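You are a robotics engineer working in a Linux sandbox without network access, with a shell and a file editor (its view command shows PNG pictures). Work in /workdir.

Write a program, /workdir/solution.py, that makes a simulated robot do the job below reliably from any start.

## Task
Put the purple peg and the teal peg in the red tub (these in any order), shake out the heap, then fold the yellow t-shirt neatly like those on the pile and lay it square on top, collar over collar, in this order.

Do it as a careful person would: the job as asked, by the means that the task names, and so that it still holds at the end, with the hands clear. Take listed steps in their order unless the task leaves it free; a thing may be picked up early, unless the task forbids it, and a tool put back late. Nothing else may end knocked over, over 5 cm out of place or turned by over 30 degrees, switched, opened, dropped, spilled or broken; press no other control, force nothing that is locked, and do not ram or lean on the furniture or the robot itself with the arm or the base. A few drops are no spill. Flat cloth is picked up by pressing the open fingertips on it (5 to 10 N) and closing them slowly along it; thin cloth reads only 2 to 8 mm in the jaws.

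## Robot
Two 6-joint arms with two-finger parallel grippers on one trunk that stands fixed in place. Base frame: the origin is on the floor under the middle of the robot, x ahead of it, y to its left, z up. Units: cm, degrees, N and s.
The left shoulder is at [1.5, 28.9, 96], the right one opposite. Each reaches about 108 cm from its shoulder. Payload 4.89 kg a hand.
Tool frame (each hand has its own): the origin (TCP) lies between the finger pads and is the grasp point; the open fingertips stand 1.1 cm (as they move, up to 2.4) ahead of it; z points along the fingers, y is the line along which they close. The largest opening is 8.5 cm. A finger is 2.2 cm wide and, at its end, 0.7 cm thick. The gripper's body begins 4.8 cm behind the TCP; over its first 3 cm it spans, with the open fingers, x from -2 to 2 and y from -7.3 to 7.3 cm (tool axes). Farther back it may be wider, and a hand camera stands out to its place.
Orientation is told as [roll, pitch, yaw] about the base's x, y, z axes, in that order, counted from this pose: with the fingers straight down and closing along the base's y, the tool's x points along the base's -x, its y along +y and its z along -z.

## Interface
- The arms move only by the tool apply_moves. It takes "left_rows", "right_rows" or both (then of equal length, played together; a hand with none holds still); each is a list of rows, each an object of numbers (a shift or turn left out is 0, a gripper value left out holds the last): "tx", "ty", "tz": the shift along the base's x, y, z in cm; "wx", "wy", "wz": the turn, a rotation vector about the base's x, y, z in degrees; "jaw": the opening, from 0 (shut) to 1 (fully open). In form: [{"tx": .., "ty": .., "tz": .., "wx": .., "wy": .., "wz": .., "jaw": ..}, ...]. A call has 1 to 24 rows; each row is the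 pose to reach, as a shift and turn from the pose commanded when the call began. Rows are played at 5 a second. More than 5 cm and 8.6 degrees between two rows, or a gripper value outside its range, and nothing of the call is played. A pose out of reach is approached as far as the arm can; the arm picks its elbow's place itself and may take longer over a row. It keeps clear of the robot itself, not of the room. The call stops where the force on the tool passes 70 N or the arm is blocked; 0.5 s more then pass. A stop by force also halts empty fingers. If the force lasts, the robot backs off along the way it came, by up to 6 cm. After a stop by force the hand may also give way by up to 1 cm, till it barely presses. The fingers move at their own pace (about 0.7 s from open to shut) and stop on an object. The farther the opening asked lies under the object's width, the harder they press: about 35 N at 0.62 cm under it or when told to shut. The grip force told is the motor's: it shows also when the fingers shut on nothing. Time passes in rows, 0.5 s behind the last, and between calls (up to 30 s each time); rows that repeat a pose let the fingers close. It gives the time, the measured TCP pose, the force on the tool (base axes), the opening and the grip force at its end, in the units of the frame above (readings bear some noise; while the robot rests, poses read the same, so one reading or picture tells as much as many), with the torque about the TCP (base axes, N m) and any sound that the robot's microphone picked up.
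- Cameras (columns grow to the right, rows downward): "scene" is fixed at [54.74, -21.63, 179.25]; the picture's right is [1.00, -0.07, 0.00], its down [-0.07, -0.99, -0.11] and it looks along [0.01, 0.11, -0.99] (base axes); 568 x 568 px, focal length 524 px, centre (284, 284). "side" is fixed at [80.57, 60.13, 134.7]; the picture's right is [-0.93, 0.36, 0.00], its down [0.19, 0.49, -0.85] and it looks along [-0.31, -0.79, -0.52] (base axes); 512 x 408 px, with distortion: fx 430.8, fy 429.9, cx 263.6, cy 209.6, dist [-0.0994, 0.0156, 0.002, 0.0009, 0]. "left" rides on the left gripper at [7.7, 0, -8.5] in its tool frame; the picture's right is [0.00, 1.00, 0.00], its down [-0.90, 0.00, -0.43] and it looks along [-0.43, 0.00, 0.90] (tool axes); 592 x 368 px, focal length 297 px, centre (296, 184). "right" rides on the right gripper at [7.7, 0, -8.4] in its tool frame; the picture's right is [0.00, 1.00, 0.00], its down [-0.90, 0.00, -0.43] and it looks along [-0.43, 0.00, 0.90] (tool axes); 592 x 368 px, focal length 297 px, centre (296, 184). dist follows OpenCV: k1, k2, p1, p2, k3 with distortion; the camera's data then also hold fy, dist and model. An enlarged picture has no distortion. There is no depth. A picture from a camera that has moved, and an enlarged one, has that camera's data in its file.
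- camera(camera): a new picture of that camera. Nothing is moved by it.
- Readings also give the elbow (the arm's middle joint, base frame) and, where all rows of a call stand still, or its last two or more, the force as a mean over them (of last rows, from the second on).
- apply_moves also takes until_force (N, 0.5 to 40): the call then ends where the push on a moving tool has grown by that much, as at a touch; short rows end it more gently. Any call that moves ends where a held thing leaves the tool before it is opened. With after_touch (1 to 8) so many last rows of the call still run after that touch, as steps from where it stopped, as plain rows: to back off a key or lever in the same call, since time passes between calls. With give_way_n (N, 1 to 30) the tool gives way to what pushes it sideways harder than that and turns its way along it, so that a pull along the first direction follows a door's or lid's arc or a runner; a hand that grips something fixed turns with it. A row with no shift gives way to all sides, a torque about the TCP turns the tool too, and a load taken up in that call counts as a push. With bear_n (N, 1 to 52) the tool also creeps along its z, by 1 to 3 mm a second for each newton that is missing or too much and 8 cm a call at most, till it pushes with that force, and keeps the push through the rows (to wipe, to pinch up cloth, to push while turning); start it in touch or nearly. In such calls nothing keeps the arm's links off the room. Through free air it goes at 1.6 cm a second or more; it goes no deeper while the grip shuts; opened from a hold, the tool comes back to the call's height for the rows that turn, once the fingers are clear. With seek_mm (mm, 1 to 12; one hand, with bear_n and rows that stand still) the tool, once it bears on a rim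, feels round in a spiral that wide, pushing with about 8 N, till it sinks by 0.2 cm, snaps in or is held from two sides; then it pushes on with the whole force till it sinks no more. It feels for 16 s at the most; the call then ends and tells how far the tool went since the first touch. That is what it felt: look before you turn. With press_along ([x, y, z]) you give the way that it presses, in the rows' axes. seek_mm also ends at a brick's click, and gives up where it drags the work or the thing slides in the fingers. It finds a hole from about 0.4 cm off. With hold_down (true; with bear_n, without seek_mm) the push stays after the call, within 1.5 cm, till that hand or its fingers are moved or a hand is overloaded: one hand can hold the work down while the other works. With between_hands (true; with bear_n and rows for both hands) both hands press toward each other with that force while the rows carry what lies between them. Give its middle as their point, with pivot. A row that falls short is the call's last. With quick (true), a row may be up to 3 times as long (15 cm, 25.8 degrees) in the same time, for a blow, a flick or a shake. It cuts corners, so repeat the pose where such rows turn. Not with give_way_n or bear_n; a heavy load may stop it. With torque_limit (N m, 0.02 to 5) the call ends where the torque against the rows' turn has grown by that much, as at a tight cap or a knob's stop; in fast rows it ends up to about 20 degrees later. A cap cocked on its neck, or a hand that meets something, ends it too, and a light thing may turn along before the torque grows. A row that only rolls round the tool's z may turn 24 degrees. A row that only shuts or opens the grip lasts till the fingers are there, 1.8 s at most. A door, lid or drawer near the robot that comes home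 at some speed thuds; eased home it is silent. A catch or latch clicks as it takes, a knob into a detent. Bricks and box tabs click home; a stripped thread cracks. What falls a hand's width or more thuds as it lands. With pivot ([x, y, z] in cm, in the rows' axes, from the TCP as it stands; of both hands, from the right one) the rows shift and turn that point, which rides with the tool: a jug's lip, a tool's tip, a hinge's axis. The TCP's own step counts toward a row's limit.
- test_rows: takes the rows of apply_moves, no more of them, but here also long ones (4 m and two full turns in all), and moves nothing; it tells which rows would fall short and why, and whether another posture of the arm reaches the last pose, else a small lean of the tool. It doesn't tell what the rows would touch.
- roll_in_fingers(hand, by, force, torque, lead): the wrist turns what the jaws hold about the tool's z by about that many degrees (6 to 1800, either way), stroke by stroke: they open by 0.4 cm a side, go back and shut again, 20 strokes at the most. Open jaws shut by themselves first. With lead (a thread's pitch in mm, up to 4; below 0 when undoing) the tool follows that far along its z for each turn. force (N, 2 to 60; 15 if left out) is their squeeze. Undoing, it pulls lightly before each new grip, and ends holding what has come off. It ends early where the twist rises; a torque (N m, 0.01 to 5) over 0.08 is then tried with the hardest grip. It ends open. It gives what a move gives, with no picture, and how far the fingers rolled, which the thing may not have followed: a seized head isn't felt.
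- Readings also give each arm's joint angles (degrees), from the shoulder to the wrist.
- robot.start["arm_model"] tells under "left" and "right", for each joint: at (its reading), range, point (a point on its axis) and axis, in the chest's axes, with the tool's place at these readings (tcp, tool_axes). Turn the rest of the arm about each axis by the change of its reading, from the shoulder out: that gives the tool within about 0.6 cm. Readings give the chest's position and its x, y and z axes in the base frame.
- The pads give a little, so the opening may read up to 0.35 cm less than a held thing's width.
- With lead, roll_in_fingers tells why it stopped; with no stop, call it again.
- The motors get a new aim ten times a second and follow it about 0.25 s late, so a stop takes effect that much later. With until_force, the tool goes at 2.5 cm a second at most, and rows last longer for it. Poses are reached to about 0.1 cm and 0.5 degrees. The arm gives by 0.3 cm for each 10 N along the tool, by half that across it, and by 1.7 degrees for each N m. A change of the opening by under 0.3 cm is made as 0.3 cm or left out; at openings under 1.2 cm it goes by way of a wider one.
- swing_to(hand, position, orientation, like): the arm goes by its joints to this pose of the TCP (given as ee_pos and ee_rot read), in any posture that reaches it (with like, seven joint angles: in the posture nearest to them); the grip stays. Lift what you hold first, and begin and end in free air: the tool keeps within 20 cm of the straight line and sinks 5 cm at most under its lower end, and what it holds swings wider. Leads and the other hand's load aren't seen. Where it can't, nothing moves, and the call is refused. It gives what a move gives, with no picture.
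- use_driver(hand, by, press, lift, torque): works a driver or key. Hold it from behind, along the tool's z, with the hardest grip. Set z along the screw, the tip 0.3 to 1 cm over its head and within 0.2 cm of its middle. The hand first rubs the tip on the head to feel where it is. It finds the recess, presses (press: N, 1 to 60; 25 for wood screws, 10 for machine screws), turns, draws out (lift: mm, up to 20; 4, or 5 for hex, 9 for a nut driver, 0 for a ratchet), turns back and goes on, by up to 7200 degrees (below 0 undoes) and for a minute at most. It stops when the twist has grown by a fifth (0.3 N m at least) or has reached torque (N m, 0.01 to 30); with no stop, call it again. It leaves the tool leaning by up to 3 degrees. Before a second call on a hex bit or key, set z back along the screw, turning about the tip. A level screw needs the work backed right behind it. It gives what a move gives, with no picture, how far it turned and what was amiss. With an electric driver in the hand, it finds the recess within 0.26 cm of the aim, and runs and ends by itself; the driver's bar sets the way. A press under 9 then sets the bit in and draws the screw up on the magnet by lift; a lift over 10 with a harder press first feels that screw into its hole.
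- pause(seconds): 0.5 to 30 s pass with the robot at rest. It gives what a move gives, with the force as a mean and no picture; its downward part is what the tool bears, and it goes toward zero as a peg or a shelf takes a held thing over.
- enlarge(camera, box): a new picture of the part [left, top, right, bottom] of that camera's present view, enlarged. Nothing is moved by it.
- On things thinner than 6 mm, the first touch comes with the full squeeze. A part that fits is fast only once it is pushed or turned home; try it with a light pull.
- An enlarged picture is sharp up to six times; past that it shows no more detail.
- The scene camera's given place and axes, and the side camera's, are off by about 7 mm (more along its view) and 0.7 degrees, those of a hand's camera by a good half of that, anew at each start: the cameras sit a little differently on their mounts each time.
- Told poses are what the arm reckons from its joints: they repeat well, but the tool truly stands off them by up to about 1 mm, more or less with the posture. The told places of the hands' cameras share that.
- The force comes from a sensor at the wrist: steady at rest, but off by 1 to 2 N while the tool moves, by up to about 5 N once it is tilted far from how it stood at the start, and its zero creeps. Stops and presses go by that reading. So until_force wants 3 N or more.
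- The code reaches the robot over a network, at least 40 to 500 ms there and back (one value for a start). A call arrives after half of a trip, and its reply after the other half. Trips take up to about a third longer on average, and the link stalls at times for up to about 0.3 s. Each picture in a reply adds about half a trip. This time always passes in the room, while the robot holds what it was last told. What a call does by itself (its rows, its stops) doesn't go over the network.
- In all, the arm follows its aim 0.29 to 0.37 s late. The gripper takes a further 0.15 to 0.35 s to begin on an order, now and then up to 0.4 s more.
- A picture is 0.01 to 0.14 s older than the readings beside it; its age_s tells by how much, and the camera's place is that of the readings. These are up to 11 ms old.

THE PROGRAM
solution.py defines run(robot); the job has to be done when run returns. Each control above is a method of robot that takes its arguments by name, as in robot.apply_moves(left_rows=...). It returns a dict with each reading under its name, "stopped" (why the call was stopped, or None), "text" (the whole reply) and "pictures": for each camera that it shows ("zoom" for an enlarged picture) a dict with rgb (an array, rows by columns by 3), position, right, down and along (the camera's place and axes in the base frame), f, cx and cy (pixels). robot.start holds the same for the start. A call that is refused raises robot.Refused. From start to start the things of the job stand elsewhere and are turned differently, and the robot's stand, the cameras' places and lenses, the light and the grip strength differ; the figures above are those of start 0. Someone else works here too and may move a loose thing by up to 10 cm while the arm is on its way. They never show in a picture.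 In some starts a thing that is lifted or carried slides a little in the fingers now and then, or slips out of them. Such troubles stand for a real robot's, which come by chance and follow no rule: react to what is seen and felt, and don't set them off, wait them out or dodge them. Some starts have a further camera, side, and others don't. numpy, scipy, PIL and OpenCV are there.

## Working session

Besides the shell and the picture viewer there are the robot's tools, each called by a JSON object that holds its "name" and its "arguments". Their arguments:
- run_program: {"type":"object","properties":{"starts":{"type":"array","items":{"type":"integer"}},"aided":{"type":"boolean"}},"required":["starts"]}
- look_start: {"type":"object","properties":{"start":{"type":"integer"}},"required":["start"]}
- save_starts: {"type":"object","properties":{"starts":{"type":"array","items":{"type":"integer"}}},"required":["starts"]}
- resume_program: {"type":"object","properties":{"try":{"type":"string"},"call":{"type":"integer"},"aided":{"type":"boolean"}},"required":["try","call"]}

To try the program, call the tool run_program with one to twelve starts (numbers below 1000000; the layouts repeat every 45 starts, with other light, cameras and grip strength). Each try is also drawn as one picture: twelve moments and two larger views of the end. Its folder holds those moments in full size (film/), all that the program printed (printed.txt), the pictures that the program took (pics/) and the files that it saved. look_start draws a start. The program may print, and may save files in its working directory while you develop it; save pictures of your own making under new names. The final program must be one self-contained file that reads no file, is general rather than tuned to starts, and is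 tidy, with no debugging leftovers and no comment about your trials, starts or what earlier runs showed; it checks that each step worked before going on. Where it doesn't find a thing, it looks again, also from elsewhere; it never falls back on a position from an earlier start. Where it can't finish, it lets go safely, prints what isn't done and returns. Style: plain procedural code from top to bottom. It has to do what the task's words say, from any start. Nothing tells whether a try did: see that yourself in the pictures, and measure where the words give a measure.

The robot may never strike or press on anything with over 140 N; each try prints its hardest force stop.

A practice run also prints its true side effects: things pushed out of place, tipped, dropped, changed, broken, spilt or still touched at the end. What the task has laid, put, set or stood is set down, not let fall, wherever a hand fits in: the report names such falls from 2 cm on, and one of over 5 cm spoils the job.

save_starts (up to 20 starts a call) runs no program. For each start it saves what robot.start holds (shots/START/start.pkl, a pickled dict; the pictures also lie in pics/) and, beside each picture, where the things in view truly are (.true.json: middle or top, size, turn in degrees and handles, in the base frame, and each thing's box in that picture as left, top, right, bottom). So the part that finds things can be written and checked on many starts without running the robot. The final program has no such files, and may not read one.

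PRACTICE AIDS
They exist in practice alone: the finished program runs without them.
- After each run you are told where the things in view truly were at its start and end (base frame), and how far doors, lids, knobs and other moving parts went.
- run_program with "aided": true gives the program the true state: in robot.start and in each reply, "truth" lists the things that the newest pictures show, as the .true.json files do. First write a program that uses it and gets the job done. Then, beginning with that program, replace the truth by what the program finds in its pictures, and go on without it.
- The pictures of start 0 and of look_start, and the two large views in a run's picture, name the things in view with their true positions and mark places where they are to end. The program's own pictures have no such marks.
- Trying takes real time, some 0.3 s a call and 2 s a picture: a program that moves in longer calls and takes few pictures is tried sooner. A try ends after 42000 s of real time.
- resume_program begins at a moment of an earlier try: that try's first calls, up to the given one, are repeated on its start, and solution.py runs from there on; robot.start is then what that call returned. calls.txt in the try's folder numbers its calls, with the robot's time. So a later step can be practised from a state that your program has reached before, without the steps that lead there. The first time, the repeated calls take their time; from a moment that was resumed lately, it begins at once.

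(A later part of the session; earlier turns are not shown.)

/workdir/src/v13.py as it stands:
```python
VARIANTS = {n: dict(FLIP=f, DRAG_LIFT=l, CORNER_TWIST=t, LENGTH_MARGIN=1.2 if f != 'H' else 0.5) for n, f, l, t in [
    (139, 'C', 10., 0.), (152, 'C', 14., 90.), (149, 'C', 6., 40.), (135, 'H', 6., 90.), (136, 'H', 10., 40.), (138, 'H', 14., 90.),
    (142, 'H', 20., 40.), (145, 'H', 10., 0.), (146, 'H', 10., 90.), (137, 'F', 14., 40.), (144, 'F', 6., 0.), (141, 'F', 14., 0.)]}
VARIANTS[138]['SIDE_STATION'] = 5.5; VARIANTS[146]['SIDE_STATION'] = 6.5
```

```bash
cd /workdir; ls; wc -l src/p/*.py src/dev.py src/v13.py; cat build.sh; cat src/p/1_head.py
```

```text
build.sh
chain.py
col.py
fit2.py
fitcol.py
layouts.pkl
lib.py
mk.sh
mock.py
mock0.py
mockall.sh
mont.py
ortho.py
pics
runs
score.py
shots
solution.py
src
start0
sub.py
tab.py
view.py
  156 src/p/1_head.py
  246 src/p/2_arm.py
  256 src/p/3_see.py
  116 src/p/4_pegs.py
  496 src/p/5_cloth.py
   67 src/dev.py
    4 src/v13.py
 1341 total
#!/bin/bash
# build.sh dev [variants.py] | final
cd /workdir
if [ "$1" = final ]; then cat src/p/*.py | grep -v '#dev$' > solution.py
else (cat src/p/*.py src/dev.py; if [ -n "$2" ]; then cat "$2"; else echo 'VARIANTS = {}'; fi) > solution.py; fi
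python3 -c "import ast;ast.parse(open('/workdir/solution.py').read())"; wc -l solution.py
"""Put two pegs in a tub, then shake out a t-shirt, fold it and lay it on a pile.

Units are cm, degrees and N, in the robot's base frame. The pose of a hand is the
vector [x, y, z, yaw, lean_x, lean_y, opening]: where its shut fingertips are, its
roll about the fingers, which way and how far the fingers lean from straight down,
and the gap between the jaws.
"""
import cv2
import numpy as np
from scipy import ndimage
from scipy.spatial.transform import Rotation

HANDS = ("left", "right")
SIDE = {"left": 1, "right": -1}
FULL_OPENING = 8.5
FINGER_LENGTH = 2.4          # from the TCP to the shut fingertips
FINGERS_DOWN = np.diag([-1.0, 1.0, -1.0])

# The arms: the foot of each, the link lengths, and how far the wrist may be from the foot.
ARM_FOOT = {"left": np.array([6.0, 42.0, 96.0]), "right": np.array([6.0, -42.0, 96.0])}
UPPER_ARM, FOREARM, WRIST_OFFSET, WRIST_LINK, TOOL_LENGTH = 42.5, 39.2, 13.4, 10.0, 26.6
MAX_STRETCH = 80.4
MAX_ROLL = 165.0
MAX_REACH = 105.5            # of the fingertips, near the table

# Balls that cover an arm. Each row: the share of the upper arm and of the forearm, then cm
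# inward, along the wrist link, and along the tool's z, x and y, and last the radius.
BALLS = np.array(
    [[share, 0, 13.8, 0, 0, 0, 0, 9.5] for share in (0.5, 0.75, 1)]
    + [[1, 0, 1, 0, 0, 0, 0, 9.0]]
    + [[1, share, 1, 0, 0, 0, 0, 5.5] for share in (0.25, 0.45, 0.65, 0.85)]
    + [[1, 1, inward, 0, 0, 0, 0, 4.5] for inward in (-1, 6)]
    + [[1, 1, 13.4, link, 0, 0, 0, 5.7] for link in (-3, 1, 5)]
    + [[1, 1, 13.4, 10, along, 0, 0, 4.5] for along in (-3, 0.5, 4, 8, 12, 15.5)]
    + [[1, 1, 13.4, 10, 15.7, 7.7, 0, 3.3]]
    + [[1, 1, 13.4, 10, 18.8, 0, jaw, 2.7] for jaw in (-1, 1)]
    + [[1, 1, 13.4, 10, 24.4, 0, jaw, 1.0] for jaw in (-0.75, 0.75)])
LOW_BALLS = slice(6, None)   # those that can come near the table

# The map of the table top, indexed by x and y.
CELL = 0.25
MAP_CORNER = np.array([20.0, -85.0])
MAP = np.stack(np.meshgrid(np.arange(480), np.arange(600), indexing="ij"), -1) * CELL + MAP_CORNER

CRUISE = 15.0                # height over the table at which empty hands cross it
RIM_OVERHANG = 1.5           # how far the rim of a tall thing may stand out over its foot
ELBOW_ROOM = 5.5             # and how far a pinching hand wants to be from that rim
HELD_WIDTH = 0.08            # shut jaws that read more than this hold something
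THICKEST_CLOTH = 1.9         # and cloth reads less than this

HEAP_OPENING = 5.5
EDGE_OPENING = 4.2
FOLD_OPENING = 5.0
EDGE_CLEARANCE = 1.5         # how far outside a cloth's edge the outer finger comes down
EDGE_BITE = EDGE_OPENING - EDGE_CLEARANCE
EDGE_FOLLOW = 0.7
SLEEVE_DROP = 28.0           # how far the shirt hangs down from its sleeves
HEM_DROP = 39.5              # and from its hem
SWING_REACH = 36.0           # how far past the hem's place the hands swing
FOLD_ARCH = 0.8
FOLD_LEAN = 12.0
WIDTH_MARGIN = 0.2
LENGTH_MARGIN = 0.7
FLIP = "H"
SHOULDER_OPENING = 6.0
FACINGS = [150, 140, 160, 130, 170, 180]
FLIP_DRAG = 3.0
FLIP_LEAN = 15.0
CORNER_TWIST = 0.0
SIDE_STATION = 3.5
DRAG_LIFT = 9.0
DRAG_SPREAD = 8.0            # the mean distance of a folded shirt's friction from its middle

state = {}


class Mishap(Exception):
    """A step went wrong in a way that a new attempt may mend."""


class Missed(Mishap):
    """A pinch failed and left the shirt much as it lay."""


class GiveUp(Exception):
    """The job cannot be finished."""


# ---------------------------------------------------------------- plane geometry

def heading(angle):
    return np.array([np.cos(np.radians(angle)), np.sin(np.radians(angle))])


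def angle_of(vector):
    return np.degrees(np.arctan2(vector[1], vector[0]))


def left_of(vector):
    return np.array([-vector[1], vector[0]])


def axes_of(axis):
    """The rows that turn (ahead, to the left) along this axis into x and y."""
    return np.array([axis, left_of(axis)])


def unit(vector):
    return vector / (np.linalg.norm(vector, axis=-1, keepdims=True) + 1e-9)


def wrap(angle, period=360.0):
    return (angle + period / 2) % period - period / 2


def cells(mask):
    return MAP[mask]


def map_value(layer, points):
    index = np.rint((np.asarray(points)[..., :2] - MAP_CORNER) / CELL).astype(int)
    return layer[np.clip(index[..., 0], 0, layer.shape[0] - 1), np.clip(index[..., 1], 0, layer.shape[1] - 1)]


def farthest(points, direction):
    """The middle of the few points that lie farthest in this direction."""
    along = points @ direction
    return points[along > along.max() - 0.35].mean(0)


def rectangle(points):
    """The smallest rectangle round the points: middle, long axis, length and width."""
    middle, (first, second), angle = cv2.minAreaRect(points.astype(np.float32))
    axis = heading(angle if first >= second else angle + 90)
    return {"middle": np.array(middle), "axis": axis, "length": max(first, second), "width": min(first, second)}


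def outline(points, outward, stations):
    """How far the points reach outward at each station along the direction to its left."""
    along, across = points @ outward, points @ left_of(outward)
    return np.array([along[abs(across - station) < 0.5].max(initial=-1e3) for station in stations])


def edge_line(points, outward, one_end, other_end):
    """The straight edge on the outward side, between two points: a point of it and its normal."""
    stations = np.linspace(one_end @ left_of(outward), other_end @ left_of(outward), 33)
    reach = outline(points, outward, stations)
    along = stations - stations[16]
    slope = np.median((reach[16:] - reach[:17]) / (along[16:] - along[:17]))
    offset = np.median(reach - slope * along)
    on_line = abs(reach - offset - slope * along) < 0.5
    if on_line.sum() > 12:
        slope, offset = np.polyfit(along[on_line], reach[on_line], 1)
    return offset * outward + stations[16] * left_of(outward), unit(outward - slope * left_of(outward))
```

```bash
cd /workdir; cat src/p/2_arm.py; cat src/dev.py; cat src/v13.py
```

```text
# ---------------------------------------------------------------- the arms

def pose(place, height, yaw, lean=(0, 0), opening=0.0):
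    """A pose at a height over the table."""
    return np.array([place[0], place[1], state["table"] + height, yaw, lean[0], lean[1], opening], float)


def shifted(start, by=(0, 0), up=0.0, opening=None):
    moved = start + np.array([by[0], by[1], up, 0, 0, 0, 0])
    if opening is not None:
        moved[6] = opening
    return moved


def tool_axes(poses):
    zero = np.zeros(len(poses))
    lean = Rotation.from_rotvec(np.radians(np.column_stack([poses[:, 5], -poses[:, 4], zero])))
    roll = Rotation.from_rotvec(np.radians(np.column_stack([zero, zero, poses[:, 3]])))
    return (lean * roll).as_matrix() @ FINGERS_DOWN


def finger_shortening(opening):
    """How far the fingertips draw back as the jaws open."""
    return 5.7 - np.sqrt(5.7 ** 2 - (opening / 2 - 0.5) ** 2)


def turned_pose(tips, turn, near_yaw, opening):
    """The pose of a hand that is turned so from pointing straight down."""
    fingers = turn.apply([0, 0, -1])
    lean = unit(fingers[:2]) * np.degrees(np.arccos(np.clip(-fingers[2], -1, 1)))
    roll = Rotation.from_rotvec(np.radians([lean[1], -lean[0], 0])).inv() * turn
    return np.array([*tips, near_yaw + wrap(np.degrees(roll.as_rotvec()[2]) - near_yaw), *lean, opening])


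def measured_pose(hand, near_yaw):
    reply = state["reply"]
    turn = Rotation.from_euler("xyz", reply[hand + "_ee_rot"], degrees=True)
    tips = reply[hand + "_ee_pos"] + turn.apply([0, 0, -FINGER_LENGTH])
    return turned_pose(tips, turn, near_yaw, min(reply[hand + "_width"], FULL_OPENING))


def arm_balls(hand, poses):
    """For each pose: the middles of the balls that cover the arm, and by how many cm it is
    out of reach or too near the table and the things on it."""
    axes = tool_axes(poses)
    fingers = axes[:, :, 2]
    flange = poses[:, :3] - TOOL_LENGTH * fingers - ARM_FOOT[hand]
    distance = np.maximum(np.hypot(flange[:, 0], flange[:, 1]), WRIST_OFFSET)
    bearing = np.arctan2(flange[:, 1], flange[:, 0]) + SIDE[hand] * np.arcsin(WRIST_OFFSET / distance)
    normal = np.column_stack([-np.sin(bearing), np.cos(bearing), 0 * bearing])
    inward = -SIDE[hand] * normal
    link = unit(np.cross(fingers, normal))
    wrist = flange - WRIST_LINK * link - WRIST_OFFSET * inward
    stretch = np.linalg.norm(wrist, axis=1, keepdims=True)
    along = (UPPER_ARM ** 2 - FOREARM ** 2 + stretch ** 2) / (2 * stretch)
    elbow = unit(wrist) * along + np.cross(unit(wrist), normal) * np.sqrt(np.maximum(UPPER_ARM ** 2 - along ** 2, 0))
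    knuckle = axes[:, :, 1] * (2.0 + 0.32 * poses[:, 6:])
    parts = np.stack([elbow, wrist - elbow, inward, link, fingers, axes[:, :, 0], knuckle], 1)
    balls = ARM_FOOT[hand] + BALLS[:, :7] @ parts

    roll = np.arctan2((axes[:, :, 1] * link).sum(1), (axes[:, :, 1] * np.cross(link, fingers)).sum(1))
    strain = np.maximum(stretch[:, 0] - MAX_STRETCH, 0) * 3 + np.maximum(np.degrees(abs(roll)) - MAX_ROLL, 0)
    low = balls[:, LOW_BALLS]
    gap = np.full(low.shape[:2], 99.0)
    for height, distances in state["obstacles"]:
        above = np.maximum(low[..., 2] - state["table"] - height, 0)
        gap = np.minimum(gap, np.hypot(np.maximum(map_value(distances, low), 0), above))
    return balls, strain + np.maximum(BALLS[LOW_BALLS, 7] + 0.6 - gap, 0).max(1)


def within_reach(hand, places, radius=MAX_REACH):
    """The places, drawn toward the arm's foot where they lie too far from it."""
    offsets = places - ARM_FOOT[hand][:2]
    return ARM_FOOT[hand][:2] + offsets * np.minimum(radius / np.linalg.norm(offsets, axis=-1, keepdims=True), 1)


def overlap(balls, other_balls):
    """By how many cm the two arms come too near each other."""
    gaps = np.linalg.norm(balls[:, :, None] - other_balls[:, None], axis=-1) - BALLS[:, 7, None] - BALLS[:, 7]
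    return np.maximum(-gaps.min((1, 2)), 0)


def choose(options):
    """From each hand's (poses, costs), the cheapest poses that are in reach and clear."""
    wanted = list(options)
    options = {hand: options.get(hand, (state[hand][None], np.zeros(1))) for hand in HANDS}
    balls, costs, strains, best = {}, {}, {}, {}
    for hand, (poses, cost) in options.items():
        balls[hand], strains[hand] = arm_balls(hand, poses)
        costs[hand] = cost + 40 * strains[hand]
        best[hand] = costs[hand].argmin()
    for weight in (0.3, 1, 4, 30):
        if not overlap(*[balls[hand][best[hand]][None] for hand in HANDS])[0]:
            break
        for hand, other in (HANDS, HANDS[::-1]):
            few = np.argsort(costs[hand])[:250]
            best[hand] = few[(costs[hand][few] + weight * overlap(balls[hand][few], balls[other][best[other]][None])).argmin()]
    tight(options, balls, strains, best)  #dev
    return {hand: options[hand][0][best[hand]] for hand in wanted}


def leaning(wish, before=None):
    """Options for choose: the wished pose with any lean, the nearer the wish and the pose before the cheaper."""
    steps = np.arange(-70, 71, 5.0)
    poses = np.tile(wish, (len(steps) ** 2, 1))
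    poses[:, 4:6] += np.stack(np.meshgrid(steps, steps), -1).reshape(-1, 2)
    poses = poses[np.hypot(poses[:, 4], poses[:, 5]) <= 75]
    cost = ((poses[:, 4:6] - wish[4:6]) ** 2).sum(1) / 400
    if before is not None:
        cost += ((poses[:, 4:6] - before[4:6]) ** 2).sum(1) / 600
    return poses, cost


def pitched(place, yaws, opening):
    """Options for choose: poses with both fingertips on the table, the more upright the cheaper."""
    poses = np.array([pose(place + 0.6 * np.sin(np.radians(2 * pitch)) * heading(yaw), 1.1 * abs(np.sin(np.radians(pitch))),
                           yaw, pitch * heading(yaw), opening) for yaw in yaws for pitch in range(-44, 61, 4)])
    return poses, (poses[:, 4:6] ** 2).sum(1) / 400 + (wrap(poses[:, 3] - yaws[0], 180) / 15) ** 2


def with_leans(wishes):
    """A run of wished poses, each given the lean that keeps it in reach and clear."""
    goals, before = [], state
    for wish in wishes:
        before = choose({hand: leaning(wish[hand], before.get(hand)) for hand in wish})
        goals.append(before)
    return goals


def tcp_and_turn(poses):
    axes = tool_axes(poses)
    return poses[:, :3] - FINGER_LENGTH * axes[:, :, 2], Rotation.from_matrix(axes)


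def rows_through(goals, pace=4.5):
    """Each hand's poses, one for each row, on straight legs through the goals."""
    now = {hand: state[hand] for hand in HANDS if any(hand in goal for goal in goals)}
    rows = {hand: [] for hand in now}
    for goal in goals:
        count = 1
        for hand in goal:
            places, turns = tcp_and_turn(np.linspace(now[hand], goal[hand], 9))
            step = np.linalg.norm(np.diff(places, axis=0), axis=1).max() / pace
            turn = np.degrees((turns[1:] * turns[:-1].inv()).magnitude()).max() / 8.2
            count = max(count, int(np.ceil(8 * max(step, turn))))
        for hand in now:
            leg = np.linspace(now[hand], goal.get(hand, now[hand]), count + 1)[1:]
            leg[:, 6] = leg[-1, 6]
            rows[hand] += list(leg)
            now[hand] = leg[-1]
    return {hand: np.array(poses) for hand, poses in rows.items()}


def play(rows, **options):
    """Plays the rows. Returns why they ended early, or None."""
    for first in range(0, len(next(iter(rows.values()))), 24):
        arguments = {}
        for hand in rows:
            poses = np.vstack([state[hand], rows[hand][first:first + 24]])
            places, turns = tcp_and_turn(poses)
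            steps = np.hstack([places[1:] - places[0], np.degrees((turns[1:] * turns[0].inv()).as_rotvec())])
            arguments[hand + "_rows"] = [dict(zip(("tx", "ty", "tz", "wx", "wy", "wz"), step)) for step in steps.tolist()]
            for row, was, opening in zip(arguments[hand + "_rows"], poses[:, 6], poses[1:, 6]):
                if opening != was:
                    row["jaw"] = float(opening / FULL_OPENING)
            state[hand] = poses[-1]
        reply = state["reply"] = state["robot"].apply_moves(**arguments, **options)
        brief(reply, len(poses) - 1, options)  #dev
        reached = {hand: measured_pose(hand, state[hand][3]) for hand in rows}
        trouble = reply["stopped"]
        if not trouble and any(np.linalg.norm(reached[hand][:3] - state[hand][:3]) > 1.5 for hand in rows):
            trouble = "a hand fell short of its goal"
        if trouble:
            for hand in rows:
                gripping = state[hand][6] < 1.4 and reached[hand][6] < 2.4
                state[hand] = shifted(reached[hand], opening=state[hand][6] if gripping else None)
            return trouble
    return None


def move(*goals, pace=4.5):
    trouble = play(rows_through(goals, pace))
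    if trouble:
        raise Mishap(trouble)


def tightness(rows):
    """The worst want of reach or room along the rows, in cm."""
    shapes = [arm_balls(hand, rows.get(hand, state[hand][None])) for hand in HANDS]
    return (overlap(shapes[0][0], shapes[1][0]) + shapes[0][1] + shapes[1][1]).max()


def parked(hand):
    return np.array([52, 36 * SIDE[hand], state["table"] + 38, 0, 0, 0, state[hand][6]])


def raised(poses):
    """The poses lifted to the height at which hands cross the table."""
    return choose({hand: leaning(shifted(low, up=max(state["table"] + CRUISE - low[2], 0))) for hand, low in poses.items()})


def travel(goal):
    """Takes hands up, across the table and down to the goal, by a way that keeps the arms apart."""
    start, above = raised({hand: state[hand] for hand in goal}), raised(goal)
    ways = [[above]]
    for hand in goal:
        ways += [[{hand: above[hand]}, above], [{**above, hand: parked(hand)}, above]]
    ways.append([{hand: parked(hand) for hand in goal}, above])
    ways = [distinct([start, *way, goal]) for way in ways]
    if ways[0]:
        move(*min(ways, key=lambda way: round(tightness(rows_through(way)), 1) + 0.01 * len(way)))


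def distinct(goals):
    """The goals without those that change nothing."""
    now, kept = {hand: state[hand] for hand in HANDS}, []
    for goal in goals:
        if any(abs(goal[hand] - now[hand]).max() > 0.01 for hand in goal):
            kept.append(goal)
            now.update(goal)
    return kept


def feel(above, depth):
    """Lowers the shut right hand from a pose until it touches. Returns the height of what it touched."""
    travel({"left": parked("left"), "right": above})
    if not play(rows_through([{"right": shifted(above, up=-depth)}], 2.0), until_force=4):
        raise GiveUp("nothing was felt where a top was seen")
    touched = state["right"][2] - 0.7 * np.sin(np.radians(np.hypot(*above[4:6])))
    move({"right": above})
    return touched


def holds(hand):
    return state[hand][6] < 1.4 and state["reply"][hand + "_width"] > HELD_WIDTH


def hold_cloth(hands):
    return all(holds(hand) and state["reply"][hand + "_width"] < THICKEST_CLOTH for hand in hands)


def check_grip(hands):
    if not hold_cloth(hands):
        raise Mishap("the cloth slipped out of the fingers")




# ---- development hooks
import os, time, pickle, sys
_LOG = open('log.txt', 'a'); _D = {'pics': [], 'n': 0, 't0': time.time(), 'truth': None}
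np.set_printoptions(precision=1, suppress=True, linewidth=250)
def _fmt(x):
    if isinstance(x, dict): return '{' + ' '.join('%s:%s' % (k, _fmt(v)) for k, v in x.items() if k != 'cells') + '}'
    if isinstance(x, (list, tuple)): return '[' + ' '.join(_fmt(v) for v in x) + ']'
    if isinstance(x, (float, np.floating)): return '%.4g' % x
    if isinstance(x, np.ndarray) and x.shape == (2,) and abs(np.linalg.norm(x) - 1) < 1e-3: return '<%.1f>' % angle_of(x)
    return str(x)
def note(*a): _LOG.write(' '.join(_fmt(x) for x in a) + '\n'); _LOG.flush()
def _caller():
    f = sys._getframe(2); names = []
    while f and len(names) < 2:
        if f.f_code.co_name not in ('play', 'move', 'choose', 'with_leans', '<listcomp>', '<dictcomp>'): names.append(f.f_code.co_name)
        f = f.f_back
    return '<'.join(names)
def brief(r, n, options):
    extra = [l for l in r['text'].split('\n') if l and not l.startswith(('clock', 'left_', 'right_', 'chest')) and 'joints allow' not in l]
    note('  .', _caller(), 'n%d' % n, options or '', 'clk', r['clock'], 'real %.0f' % (time.time() - _D['t0']),
         *['| %s F%s w%.2f' % (measured_pose(h, state[h][3])[:6], np.array(r[h + '_contact_force']), r[h + '_width']) for h in HANDS], r['stopped'] or '', extra or '')
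def tight(options, balls, strains, best):
    o = overlap(*[balls[h][best[h]][None] for h in HANDS])[0]; s = [strains[h][best[h]] for h in HANDS]
    if o > 0.3 or max(s) > 0.3: note('  TIGHT', _caller(), 'overlap', o, 'strain', s, *[options[h][0][best[h]] for h in HANDS])
class _Spy:
    def __init__(s, robot): s.r = robot; s.Refused = robot.Refused
    def __getattr__(s, k): return getattr(s.r, k)
    def camera(s, camera):
        r = s.r.camera(camera=camera)
        if r.get('truth'): _D['truth'] = {**(_D['truth'] or {}), **{t['name']: t for t in r['truth']}}
        return r
def keep(cam, picture): _D['pics'] = _D['pics'][-3:] + [(cam, dict(picture), state['reply'].get(cam + '_width'))]
def snap(tag, mask=None, n=2):
    _D['n'] += 1; t = (_D['truth'] or {}).get('yellow t-shirt')
    if t and tag not in ('peg', 'tub', 'pegs', 'pile'): note('TRUTH', tag, {k: v for k, v in t.items() if k not in ('name', 'box', 'corners')})
    pickle.dump({'pics': _D['pics'][-n:], 'truth': _D['truth'], 'mask': None if mask is None else np.packbits(mask), 'table': state['table'],
                 'hands': {h: state[h] for h in HANDS}, 'pile': {k: v for k, v in state.get('pile', {}).items() if k != 'cells'}}, open('%02d_%s.pkl' % (_D['n'], tag), 'wb'))
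def _shots(tag, cams):
    _D['truth'] = {k: v for k, v in (_D['truth'] or {}).items() if k != 'yellow t-shirt'}
    for c in cams: keep(c, state['robot'].camera(camera=c)['pictures'][c])
    snap(tag, n=len(cams))
def hand_shots(tag, hands):
    if tag in SHOTS: _shots(tag + 'H', list(hands))
def fixed_shots(tag):
    if tag in SHOTS: _shots(tag + 'F', [c for c in ('side', 'scene') if c in state['robot'].start['pictures']][:2])
SHOTS = ('flip', 'drag', 'trouble')
PAT = False
def pat_test(laid):
    if not PAT: return
    top = state['pile']['height']; goals = []
    for a, b in ((2, 6.5), (2, 0), (2, -6.5), (9, 0)):
        place = within_reach('right', laid['origin'] + np.array([a, b]) @ axes_of(laid['axis']), 101)
        goals += [{'right': pose(place, top + h, angle_of(laid['axis']), opening=2.0)} for h in (6.5, 0.6, 6.5)]
    goals = with_leans(goals); travel(goals[0]); play(rows_through(goals[1:], 2.0)); see_stacked()
def start_number(): return int(os.getcwd().split('start')[-1].split('_')[0])
def variant():
    state['robot'] = _Spy(state['robot'])
    v = VARIANTS.get(start_number(), {}); globals().update(v); note('variant', v)
_find_site = find_site
def find_site(footprint, reached, angles, wish):
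    o, a = _find_site(footprint, reached, angles, wish); _D['n'] += 1
    im = np.dstack([np.clip(state['room'] * 20 + 128, 0, 255).astype('u1')] * 3); im[state['room'] < 0, 2] = 0
    for h, d in state["obstacles"][-1:]: im[abs(d) < 0.3] = (255, 0, 255)
    for p in o + np.array(footprint) @ np.array([a, left_of(a)]): cv2.circle(im, tuple(int(v) for v in ((p - MAP_CORNER) / CELL)[::-1]), 2, (0, 0, 255), -1)
    cv2.imwrite('%02d_site.png' % _D['n'], np.rot90(im)); return o, a
VARIANTS = {n: dict(FLIP=f, DRAG_LIFT=l, CORNER_TWIST=t, LENGTH_MARGIN=1.2 if f != 'H' else 0.5) for n, f, l, t in [
    (139, 'C', 10., 0.), (152, 'C', 14., 90.), (149, 'C', 6., 40.), (135, 'H', 6., 90.), (136, 'H', 10., 40.), (138, 'H', 14., 90.),
    (142, 'H', 20., 40.), (145, 'H', 10., 0.), (146, 'H', 10., 90.), (137, 'F', 14., 40.), (144, 'F', 6., 0.), (141, 'F', 14., 0.)]}
VARIANTS[138]['SIDE_STATION'] = 5.5; VARIANTS[146]['SIDE_STATION'] = 6.5
```

```bash
cd /workdir; cat src/p/3_see.py src/p/4_pegs.py
```

```text
# ---------------------------------------------------------------- seeing

def tints(rgb):
    """Redness, yellowness and brightness of each pixel, as logarithms relative to the table's wood."""
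    level = np.log(cv2.GaussianBlur(rgb.astype(np.float32), (0, 0), 0.7) + 6)
    tint = np.dstack([level[..., 0] - level[..., 1], level[..., 1] - level[..., 2], level[..., 1]])
    wood = (abs(tint[..., 0] - 0.2) < 0.15) & (abs(tint[..., 1] - 0.35) < 0.16) & (tint[..., 2] > 4.6)
    if wood.mean() < 0.01:
        return tint - np.float32([0.17, 0.32, 5.15])
    wood &= tint[..., 1] > np.percentile(tint[wood][:, 1], 80) - 0.08
    return tint - np.median(tint[wood], 0)


def coloured(tint, colour):
    red, yellow, bright = np.moveaxis(tint, -1, 0)
    if colour == "wood":
        return (abs(red) < 0.16) & (yellow > -0.115) & (yellow < 0.25) & (bright > -0.9)
    if colour == "yellow":
        return (abs(red) < 0.25) & (yellow >= 0.25) & (bright > -1.8)
    if colour == "red":
        return (red > 0.36) & (yellow > -0.4) & (bright > -2.2)
    if colour == "purple":
        return (red > 0.0) & (yellow < -0.62) & (bright > -1.8)
    if colour == "teal":
        return (red < -0.68) & (yellow > -0.48) & (bright > -1.0)
    if colour == "blue":
        return (red < -0.28) & (yellow < -0.42) & (bright > -1.3)
    return (abs(red) < 0.3) & (yellow < -0.15) & (bright > -0.3)


def photograph(hand):
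    """A picture from a hand's camera, with its tints. The part that the fingers may hide is blanked."""
    picture = dict(state["robot"].camera(camera=hand)["pictures"][hand])
    keep(hand, picture)  #dev
    picture["tint"] = tints(picture["rgb"])
    rows, columns = np.indices(picture["rgb"].shape[:2])
    between_fingers = (state["reply"][hand + "_width"] / 2 - 1.0) / 10.8
    low = (rows - picture["cy"]) / picture["f"] > 0.13
    picture["tint"][low & (abs(columns - picture["cx"]) / picture["f"] > between_fingers)] = np.nan
    return picture


def from_above(picture, height, every=1):
    """The picture's tints on the map, for things at this height over the table. Unseen cells are NaN."""
    places = MAP[::every, ::every]
    rays = np.dstack([places, np.full(places.shape[:2], state["table"] + height)]) - picture["position"]
    right, down, depth = np.moveaxis(rays @ np.column_stack([picture[axis] for axis in ("right", "down", "along")]), -1, 0)
    scale = picture["f"] / np.maximum(depth, 1e-3)
    columns, rows = np.clip(picture["cx"] + right * scale, -9, 9999), np.clip(picture["cy"] + down * scale, -9, 9999)
    return cv2.remap(picture["tint"], columns.astype(np.float32), rows.astype(np.float32), cv2.INTER_LINEAR,
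                     borderValue=(np.nan,) * 3)


def blurred(layer, radius):
    return cv2.GaussianBlur(layer.astype(np.float32), (0, 0), radius / CELL)


def agreed(views, colour, share=0.5):
    """The cells that have the colour in this share of the views that show them."""
    votes = blurred(sum(coloured(view, colour) for view in views), 0.35)
    return votes > share * blurred(sum(np.isfinite(view[..., 0]) for view in views), 0.35) + 1e-3


def distance_from(mask):
    return cv2.distanceTransform((~mask).astype(np.uint8), cv2.DIST_L2, 5) * CELL


def patches(mask, least_area):
    """The mask's connected patches with their holes filled, largest first."""
    contours = cv2.findContours(mask.astype(np.uint8), cv2.RETR_EXTERNAL, cv2.CHAIN_APPROX_SIMPLE)[0]
    contours = [contour for contour in contours if cv2.contourArea(contour) * CELL ** 2 >= least_area]
    return [cv2.drawContours(np.zeros(mask.shape, np.uint8), [contour], 0, 1, -1) > 0
            for contour in sorted(contours, key=cv2.contourArea, reverse=True)]


def hull(mask):
    corners = cv2.convexHull(cv2.findNonZero(mask.astype(np.uint8)))
    return cv2.fillConvexPoly(np.zeros(mask.shape, np.uint8), corners, 1) > 0


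def viewpoints(place, height, direction, slant=25):
    """Options for choose: poses whose camera, at this height, looks at the place along a direction."""
    poses = []
    slants = np.arange(slant, 56, 3.0)
    for each in slants:
        view = pose(place - height * np.tan(np.radians(each)) * heading(direction), height, direction,
                    (each - 16) * heading(direction), FULL_OPENING)
        view[:3] -= tool_axes(view[None])[0] @ [7.7, 0, -8.5 - FINGER_LENGTH]
        poses.append(view)
    return np.array(poses), (slants - slant) / 10


def look(place, height=58):
    """Pictures of the place from both hands."""
    travel(choose({hand: viewpoints(place, height, -33 * SIDE[hand]) for hand in HANDS}))
    return [photograph(hand) for hand in HANDS]


def map_table(pictures):
    """Notes the table top, the room that is free for cloth, and the things that the hands must clear."""
    views = [from_above(picture, 0) for picture in pictures]
    free = np.any([blurred(coloured(view, "wood") | coloured(view, "yellow"), 0.6) > 0.5 for view in views], 0)
    for shirt in patches(agreed(views, "yellow", 0.3), 60):
        free |= hull(shirt) & (distance_from(shirt) < 3)
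    for tub in patches(agreed([from_above(picture, 2.8) for picture in pictures], "red", 0.3), 40):
        free &= ~tub
    largest = patches(free, 500)
    if not largest:
        raise Mishap("the table is not in view")
    state["top"] = hull(largest[0])
    state["room"] = distance_from(~free) - distance_from(free)
    unseen = np.all([np.isnan(view[..., 0]) for view in views], 0)
    things = ~free & (distance_from(unseen | ~state["top"]) > 1.5)
    low = distance_from(agreed(views, "red", 0.3)) < 2.5
    middling = distance_from(agreed(views, "blue", 0.3)) < 6
    state["obstacles"] = [(0.0, distance_from(state["top"]))]
    for height, part in ((3.2, things & low), (4.5, things & middling)):
        found = patches(part, 40)
        if found:
            state["obstacles"].append((height, distance_from(np.any(found, 0))))
    state["elbow room"] = np.full(free.shape, 99.0)
    for tall in patches(things & ~low & ~middling, 40):
        box = rectangle(cells(tall))
        beyond = abs((MAP - box["middle"]) @ axes_of(box["axis"]).T) - [box["length"] / 2, box["width"] / 2]
        rim = (beyond.max(-1) < RIM_OVERHANG) & (distance_from(tall) < 5)
        state["elbow room"] = np.minimum(state["elbow room"], distance_from(rim))
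    state["obstacles"].append((9.0, state["elbow room"]))


def survey():
    """Finds the table, its height by sight and then by touch, and returns the middle of the work."""
    state["table"] = min(state[hand][2] for hand in HANDS) - 28
    travel({hand: np.array([46, 20 * SIDE[hand] - 4, 128, -15 * SIDE[hand], 5, -2 * SIDE[hand], FULL_OPENING])
            for hand in HANDS})
    pictures = [photograph(hand) for hand in HANDS]
    heights, mismatch = np.arange(-22, 22, 0.5), []
    for height in heights:
        first, second = [from_above(picture, height, 3) for picture in pictures]
        both = np.isfinite(first[..., 0] + second[..., 0])
        differ = sum(coloured(first, colour) != coloured(second, colour) for colour in ("wood", "red", "purple", "teal"))
        mismatch.append(differ[both].mean() if both.any() else 9)
    state["table"] += heights[ndimage.gaussian_filter1d(np.array(mismatch), 1.5).argmin()]
    note("table by sight", state["table"])  #dev
    map_table(pictures)

    bare = np.all([~coloured(from_above(picture, 0), "yellow") for picture in pictures], 0) & (state["room"] > 0)
    ease = np.minimum(distance_from(~bare), 8) - 0.05 * np.linalg.norm(MAP - [65, -10], axis=-1)
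    spot = MAP.reshape(-1, 2)[ease.argmax()]
    state["table"] = feel(pose(spot, 4, 0), 9)
    note("table by touch", state["table"], spot)  #dev
    map_table(pictures)
    return pictures


def find_shirt(pictures, height, share=0.5):
    """The shirt's cells on the map and the views that they were taken from."""
    views = [from_above(picture, height) for picture in pictures]
    yellow = agreed(views, "yellow", share)
    yellow = distance_from(distance_from(yellow) > 0.8) > 0.8
    found = patches(yellow, 60)
    if not found:
        raise Mishap("the shirt is not in view")
    state["shirt"] = cells(found[0]).mean(0)
    return found[0], views


def with_print(shirt, views):
    """The shirt's cells with those of its print, which may lie along its edge."""
    painted = (agreed(views, "white", 0.6) | agreed(views, "teal", 0.6)) & (distance_from(~state["top"]) > 1)
    both = shirt | (painted & (distance_from(shirt) < 6))
    return patches(distance_from(distance_from(both) > 1.5) > 1.5, 60)[0]


def print_area(shirt, views, colours):
    """How many square cm of the shirt show these colours of its print."""
    inside = distance_from(~hull(shirt)) > 0.8
    return sum((agreed(views, colour, 0.4) & inside).sum() for colour in colours) * CELL ** 2


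def measure_shirt(shirt, axis):
    """The frame of a shirt, spread or folded, whose collar lies along about this axis: the middle of its
    lower edge, its axis, the body's width and length, and how far it reaches out to either side."""
    points = cells(shirt)
    low, high = np.percentile(points @ axis, (1, 99))
    high = min(low + 19, high - 3.5)
    edges = [edge_line(points, side * left_of(axis), (low + 2.5) * axis, high * axis) for side in (1, -1)]
    left = unit(edges[0][1] - edges[1][1])
    axis = -left_of(left)
    middle = (edges[0][0] + edges[1][0]) / 2
    width = (edges[0][0] - edges[1][0]) @ left
    origin = middle - np.median(outline(points - middle, -axis, np.linspace(-0.4, 0.4, 9) * width)) * axis
    length = np.sort(outline(points - origin, axis, np.arange(-8, 9, 2)))[-3]
    return {"origin": origin, "axis": axis, "width": width, "length": length, "middle": origin + length / 2 * axis,
            "sides": [((points - origin) @ (side * left)).max() for side in (1, -1)], "area": len(points) * CELL ** 2}


def find_pile(pictures):
    for picture in pictures:
        found = patches(coloured(from_above(picture, 3), "blue") & (distance_from(state["top"]) < 3), 60)
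        if found:
            return {"middle": cells(found[0]).mean(0), "height": 4.0}
    return None


def pile_pictures():
    """Pictures of the pile from two sides."""
    place, pictures = state["pile"]["middle"], []
    for direction in (-42, 42):
        direction += angle_of(place - ARM_FOOT["right"][:2])
        travel({"left": parked("left"), **choose({"right": viewpoints(place, 40, direction)})})
        pictures.append(photograph("right"))
    return pictures


def collar_end(pictures, folded, height):
    """The direction, along the rectangle of a folded shirt, of the end at which its collar shows."""
    brightness = np.nanmean([from_above(picture, height)[..., 2] for picture in pictures] + [MAP[..., 0] * 0], 0)
    detail = abs(blurred(brightness, 0.25) - blurred(brightness, 0.8))
    along = (MAP - folded["middle"]) @ folded["axis"]
    central = abs((MAP - folded["middle"]) @ left_of(folded["axis"])) < 5.5
    ahead, behind = [detail[central & (abs(end * along - folded["length"] / 2 + 4.7) < 2.3)].mean() for end in (1, -1)]
    note("collar detail", round(ahead, 4), round(behind, 4))  #dev
    return folded["axis"] * (1 if ahead > behind else -1)


def measure_pile(pictures, height):
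    """The frame of the pile's top shirt."""
    views = [from_above(picture, height - 1.0) for picture in pictures]
    found = patches(agreed(views, "blue", 0.6) & (distance_from(state["top"]) < 5), 150)
    if not found:
        raise Mishap("the pile is not in view")
    axis = collar_end(pictures, rectangle(cells(found[0])), height - 0.5)
    return {**measure_shirt(found[0], axis), "height": height}


def locate_pile():
    """Looks at the pile until it is found where it was expected. Returns the last pictures."""
    for _ in range(3):
        pictures = pile_pictures()
        before, state["pile"] = state["pile"], measure_pile(pictures, state["pile"]["height"])
        note("pile", state["pile"]); snap("pile")  #dev
        if np.linalg.norm(state["pile"]["middle"] - before["middle"]) < 5:
            break
    return pictures


def study_pile(pictures):
    """Finds the pile, feels its height and measures its top shirt."""
    state["pile"] = search(find_pile, pictures, "pile")
    pictures = locate_pile()
    spot = state["pile"]["middle"] - 3 * unit(state["pile"]["middle"] - ARM_FOOT["right"][:2])
    height = feel(choose({"right": leaning(pose(spot, 11, 90))})["right"], 10) - state["table"]
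    state["pile"] = measure_pile(pictures, height)
    note("pile felt", state["pile"])  #dev


# ---------------------------------------------------------------- the pegs

def find_thing(pictures, colour, height, lengths, widths):
    """The rectangle of a thing of this colour and size on the table, or None."""
    for picture in pictures:
        view = from_above(picture, height)
        mask = coloured(view, colour) & (distance_from(state["top"]) < lengths[0] / 2)
        for shirt in patches(coloured(view, "yellow"), 60):
            mask &= ~hull(shirt)
        for patch in patches(distance_from(distance_from(mask) > 0.5) > 0.5, 3):
            thing = rectangle(cells(patch))
            whole = np.isfinite(view[distance_from(patch) < 0.8]).all()
            if whole and lengths[0] < thing["length"] < lengths[1] and widths[0] < thing["width"] < widths[1]:
                return thing
    return None


def find_peg(pictures, colour):
    return find_thing(pictures, colour, 1.0, (6, 11.5), (0.8, 4.5))


def find_tub(pictures):
    return find_thing(pictures, "red", 2.6, (12, 19), (6.5, 13))


def search(finder, pictures, name):
    """What the finder makes of the pictures; failing that, of new ones from all over the table."""
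    thing = finder(pictures)
    top = cells(state["top"])
    near = top[np.linalg.norm(top, axis=1) < 105].mean(0)
    for offset in ((0, 0), (-15, 0), (0, -22), (0, 22), (12, -10)):
        if thing is not None:
            break
        thing = finder(look(near + offset, 52))
    if thing is None:
        raise GiveUp("the %s was not found" % name)
    return thing


def in_tub(peg, tub):
    offset = peg["middle"] - tub["middle"]
    return (abs(offset @ tub["axis"]) < tub["length"] / 2 - 2.5
            and abs(offset @ left_of(tub["axis"])) < tub["width"] / 2 - 0.8)


def nearer_hand(place):
    return min(HANDS, key=lambda hand: np.linalg.norm(place - ARM_FOOT[hand][:2]))


def home_in(hand, thing, finder, height, opening):
    """Hovers over a thing and looks again until it is found right below the hand."""
    other = HANDS[1 - HANDS.index(hand)]
    for _ in range(4):
        wish = pose(thing["middle"], height, wrap(angle_of(thing["axis"]), 180), opening=opening)
        travel({other: parked(other), **choose({hand: leaning(wish)})})
        seen = finder([photograph(hand)])
        if seen is None:
            travel(choose({hand: leaning(pose(thing["middle"] - [8, 0], 32, 0, opening=opening))}))
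            seen = finder([photograph(hand)])
            if seen is None:
                break
        elif np.linalg.norm(seen["middle"] - thing["middle"]) < 2.5:
            return seen
        thing = seen
    raise Mishap("a thing is no longer where it was seen")


def put_peg_in_tub(colour, peg, tub, corner):
    hand = nearer_hand(peg["middle"])
    peg = home_in(hand, peg, lambda pictures: find_peg(pictures, colour), 9, 5.5)
    note(colour, peg); snap("peg")  #dev
    yaw = state[hand][3] + wrap(angle_of(peg["axis"]) - state[hand][3], 180)
    grasp = shifted(choose({hand: pitched(peg["middle"], [yaw], 5.5)})[hand], up=0.3)
    move({hand: shifted(grasp, up=2.5)})
    if play(rows_through([{hand: grasp}], 1.0), until_force=8):
        raise Mishap("the fingers came down on something")
    move({hand: shifted(grasp, opening=1.3)})
    move({hand: shifted(state[hand], up=8)})
    if not 1.4 < state["reply"][hand + "_width"] < 2.4:
        raise Mishap("the peg is not in the fingers")

    tub = home_in(hand, tub, find_tub, 19, 1.3)
    note("tub", tub); snap("tub")  #dev
    axis = tub["axis"] * np.sign(tub["axis"] @ heading(state[hand][3]))
    spot = tub["middle"] + corner * (1.5 * left_of(axis) + 1.8 * axis)
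    over = pose(spot, 4.5, state[hand][3] + wrap(angle_of(axis) - state[hand][3]), opening=1.3)
    move({hand: over})
    play(rows_through([{hand: shifted(over, up=-3.8)}], 1.0), until_force=5)
    if state[hand][2] - state["table"] > 3.0:
        raise Mishap("the peg does not go into the tub")
    move({hand: shifted(state[hand], opening=2.6)})
    move({hand: shifted(over, up=14.5, opening=2.6)})
    return [photograph(hand)]


def put_pegs_in_tub(pictures):
    tub = search(find_tub, pictures, "red tub")
    pegs = {colour: search(lambda new: find_peg(new, colour), pictures, colour + " peg") for colour in ("purple", "teal")}
    for _ in range(6):
        outside = [colour for colour in pegs if not in_tub(pegs[colour], tub)]
        if not outside:
            return
        for colour in outside:
            try:
                put_peg_in_tub(colour, pegs[colour], tub, 1 if colour == "purple" else -1)
            except Mishap as mishap:
                note("MISHAP", mishap)  #dev
                let_go()
                break
        pictures = look(np.mean([tub["middle"]] * 2 + [peg["middle"] for peg in pegs.values()], 0), 52)
        tub = search(find_tub, pictures, "red tub")
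        pegs = {colour: search(lambda new: find_peg(new, colour), pictures, colour + " peg") for colour in pegs}
        note("pegs", [in_tub(peg, tub) for peg in pegs.values()]); snap("pegs")  #dev
    raise GiveUp("a peg would not go into the tub")
```

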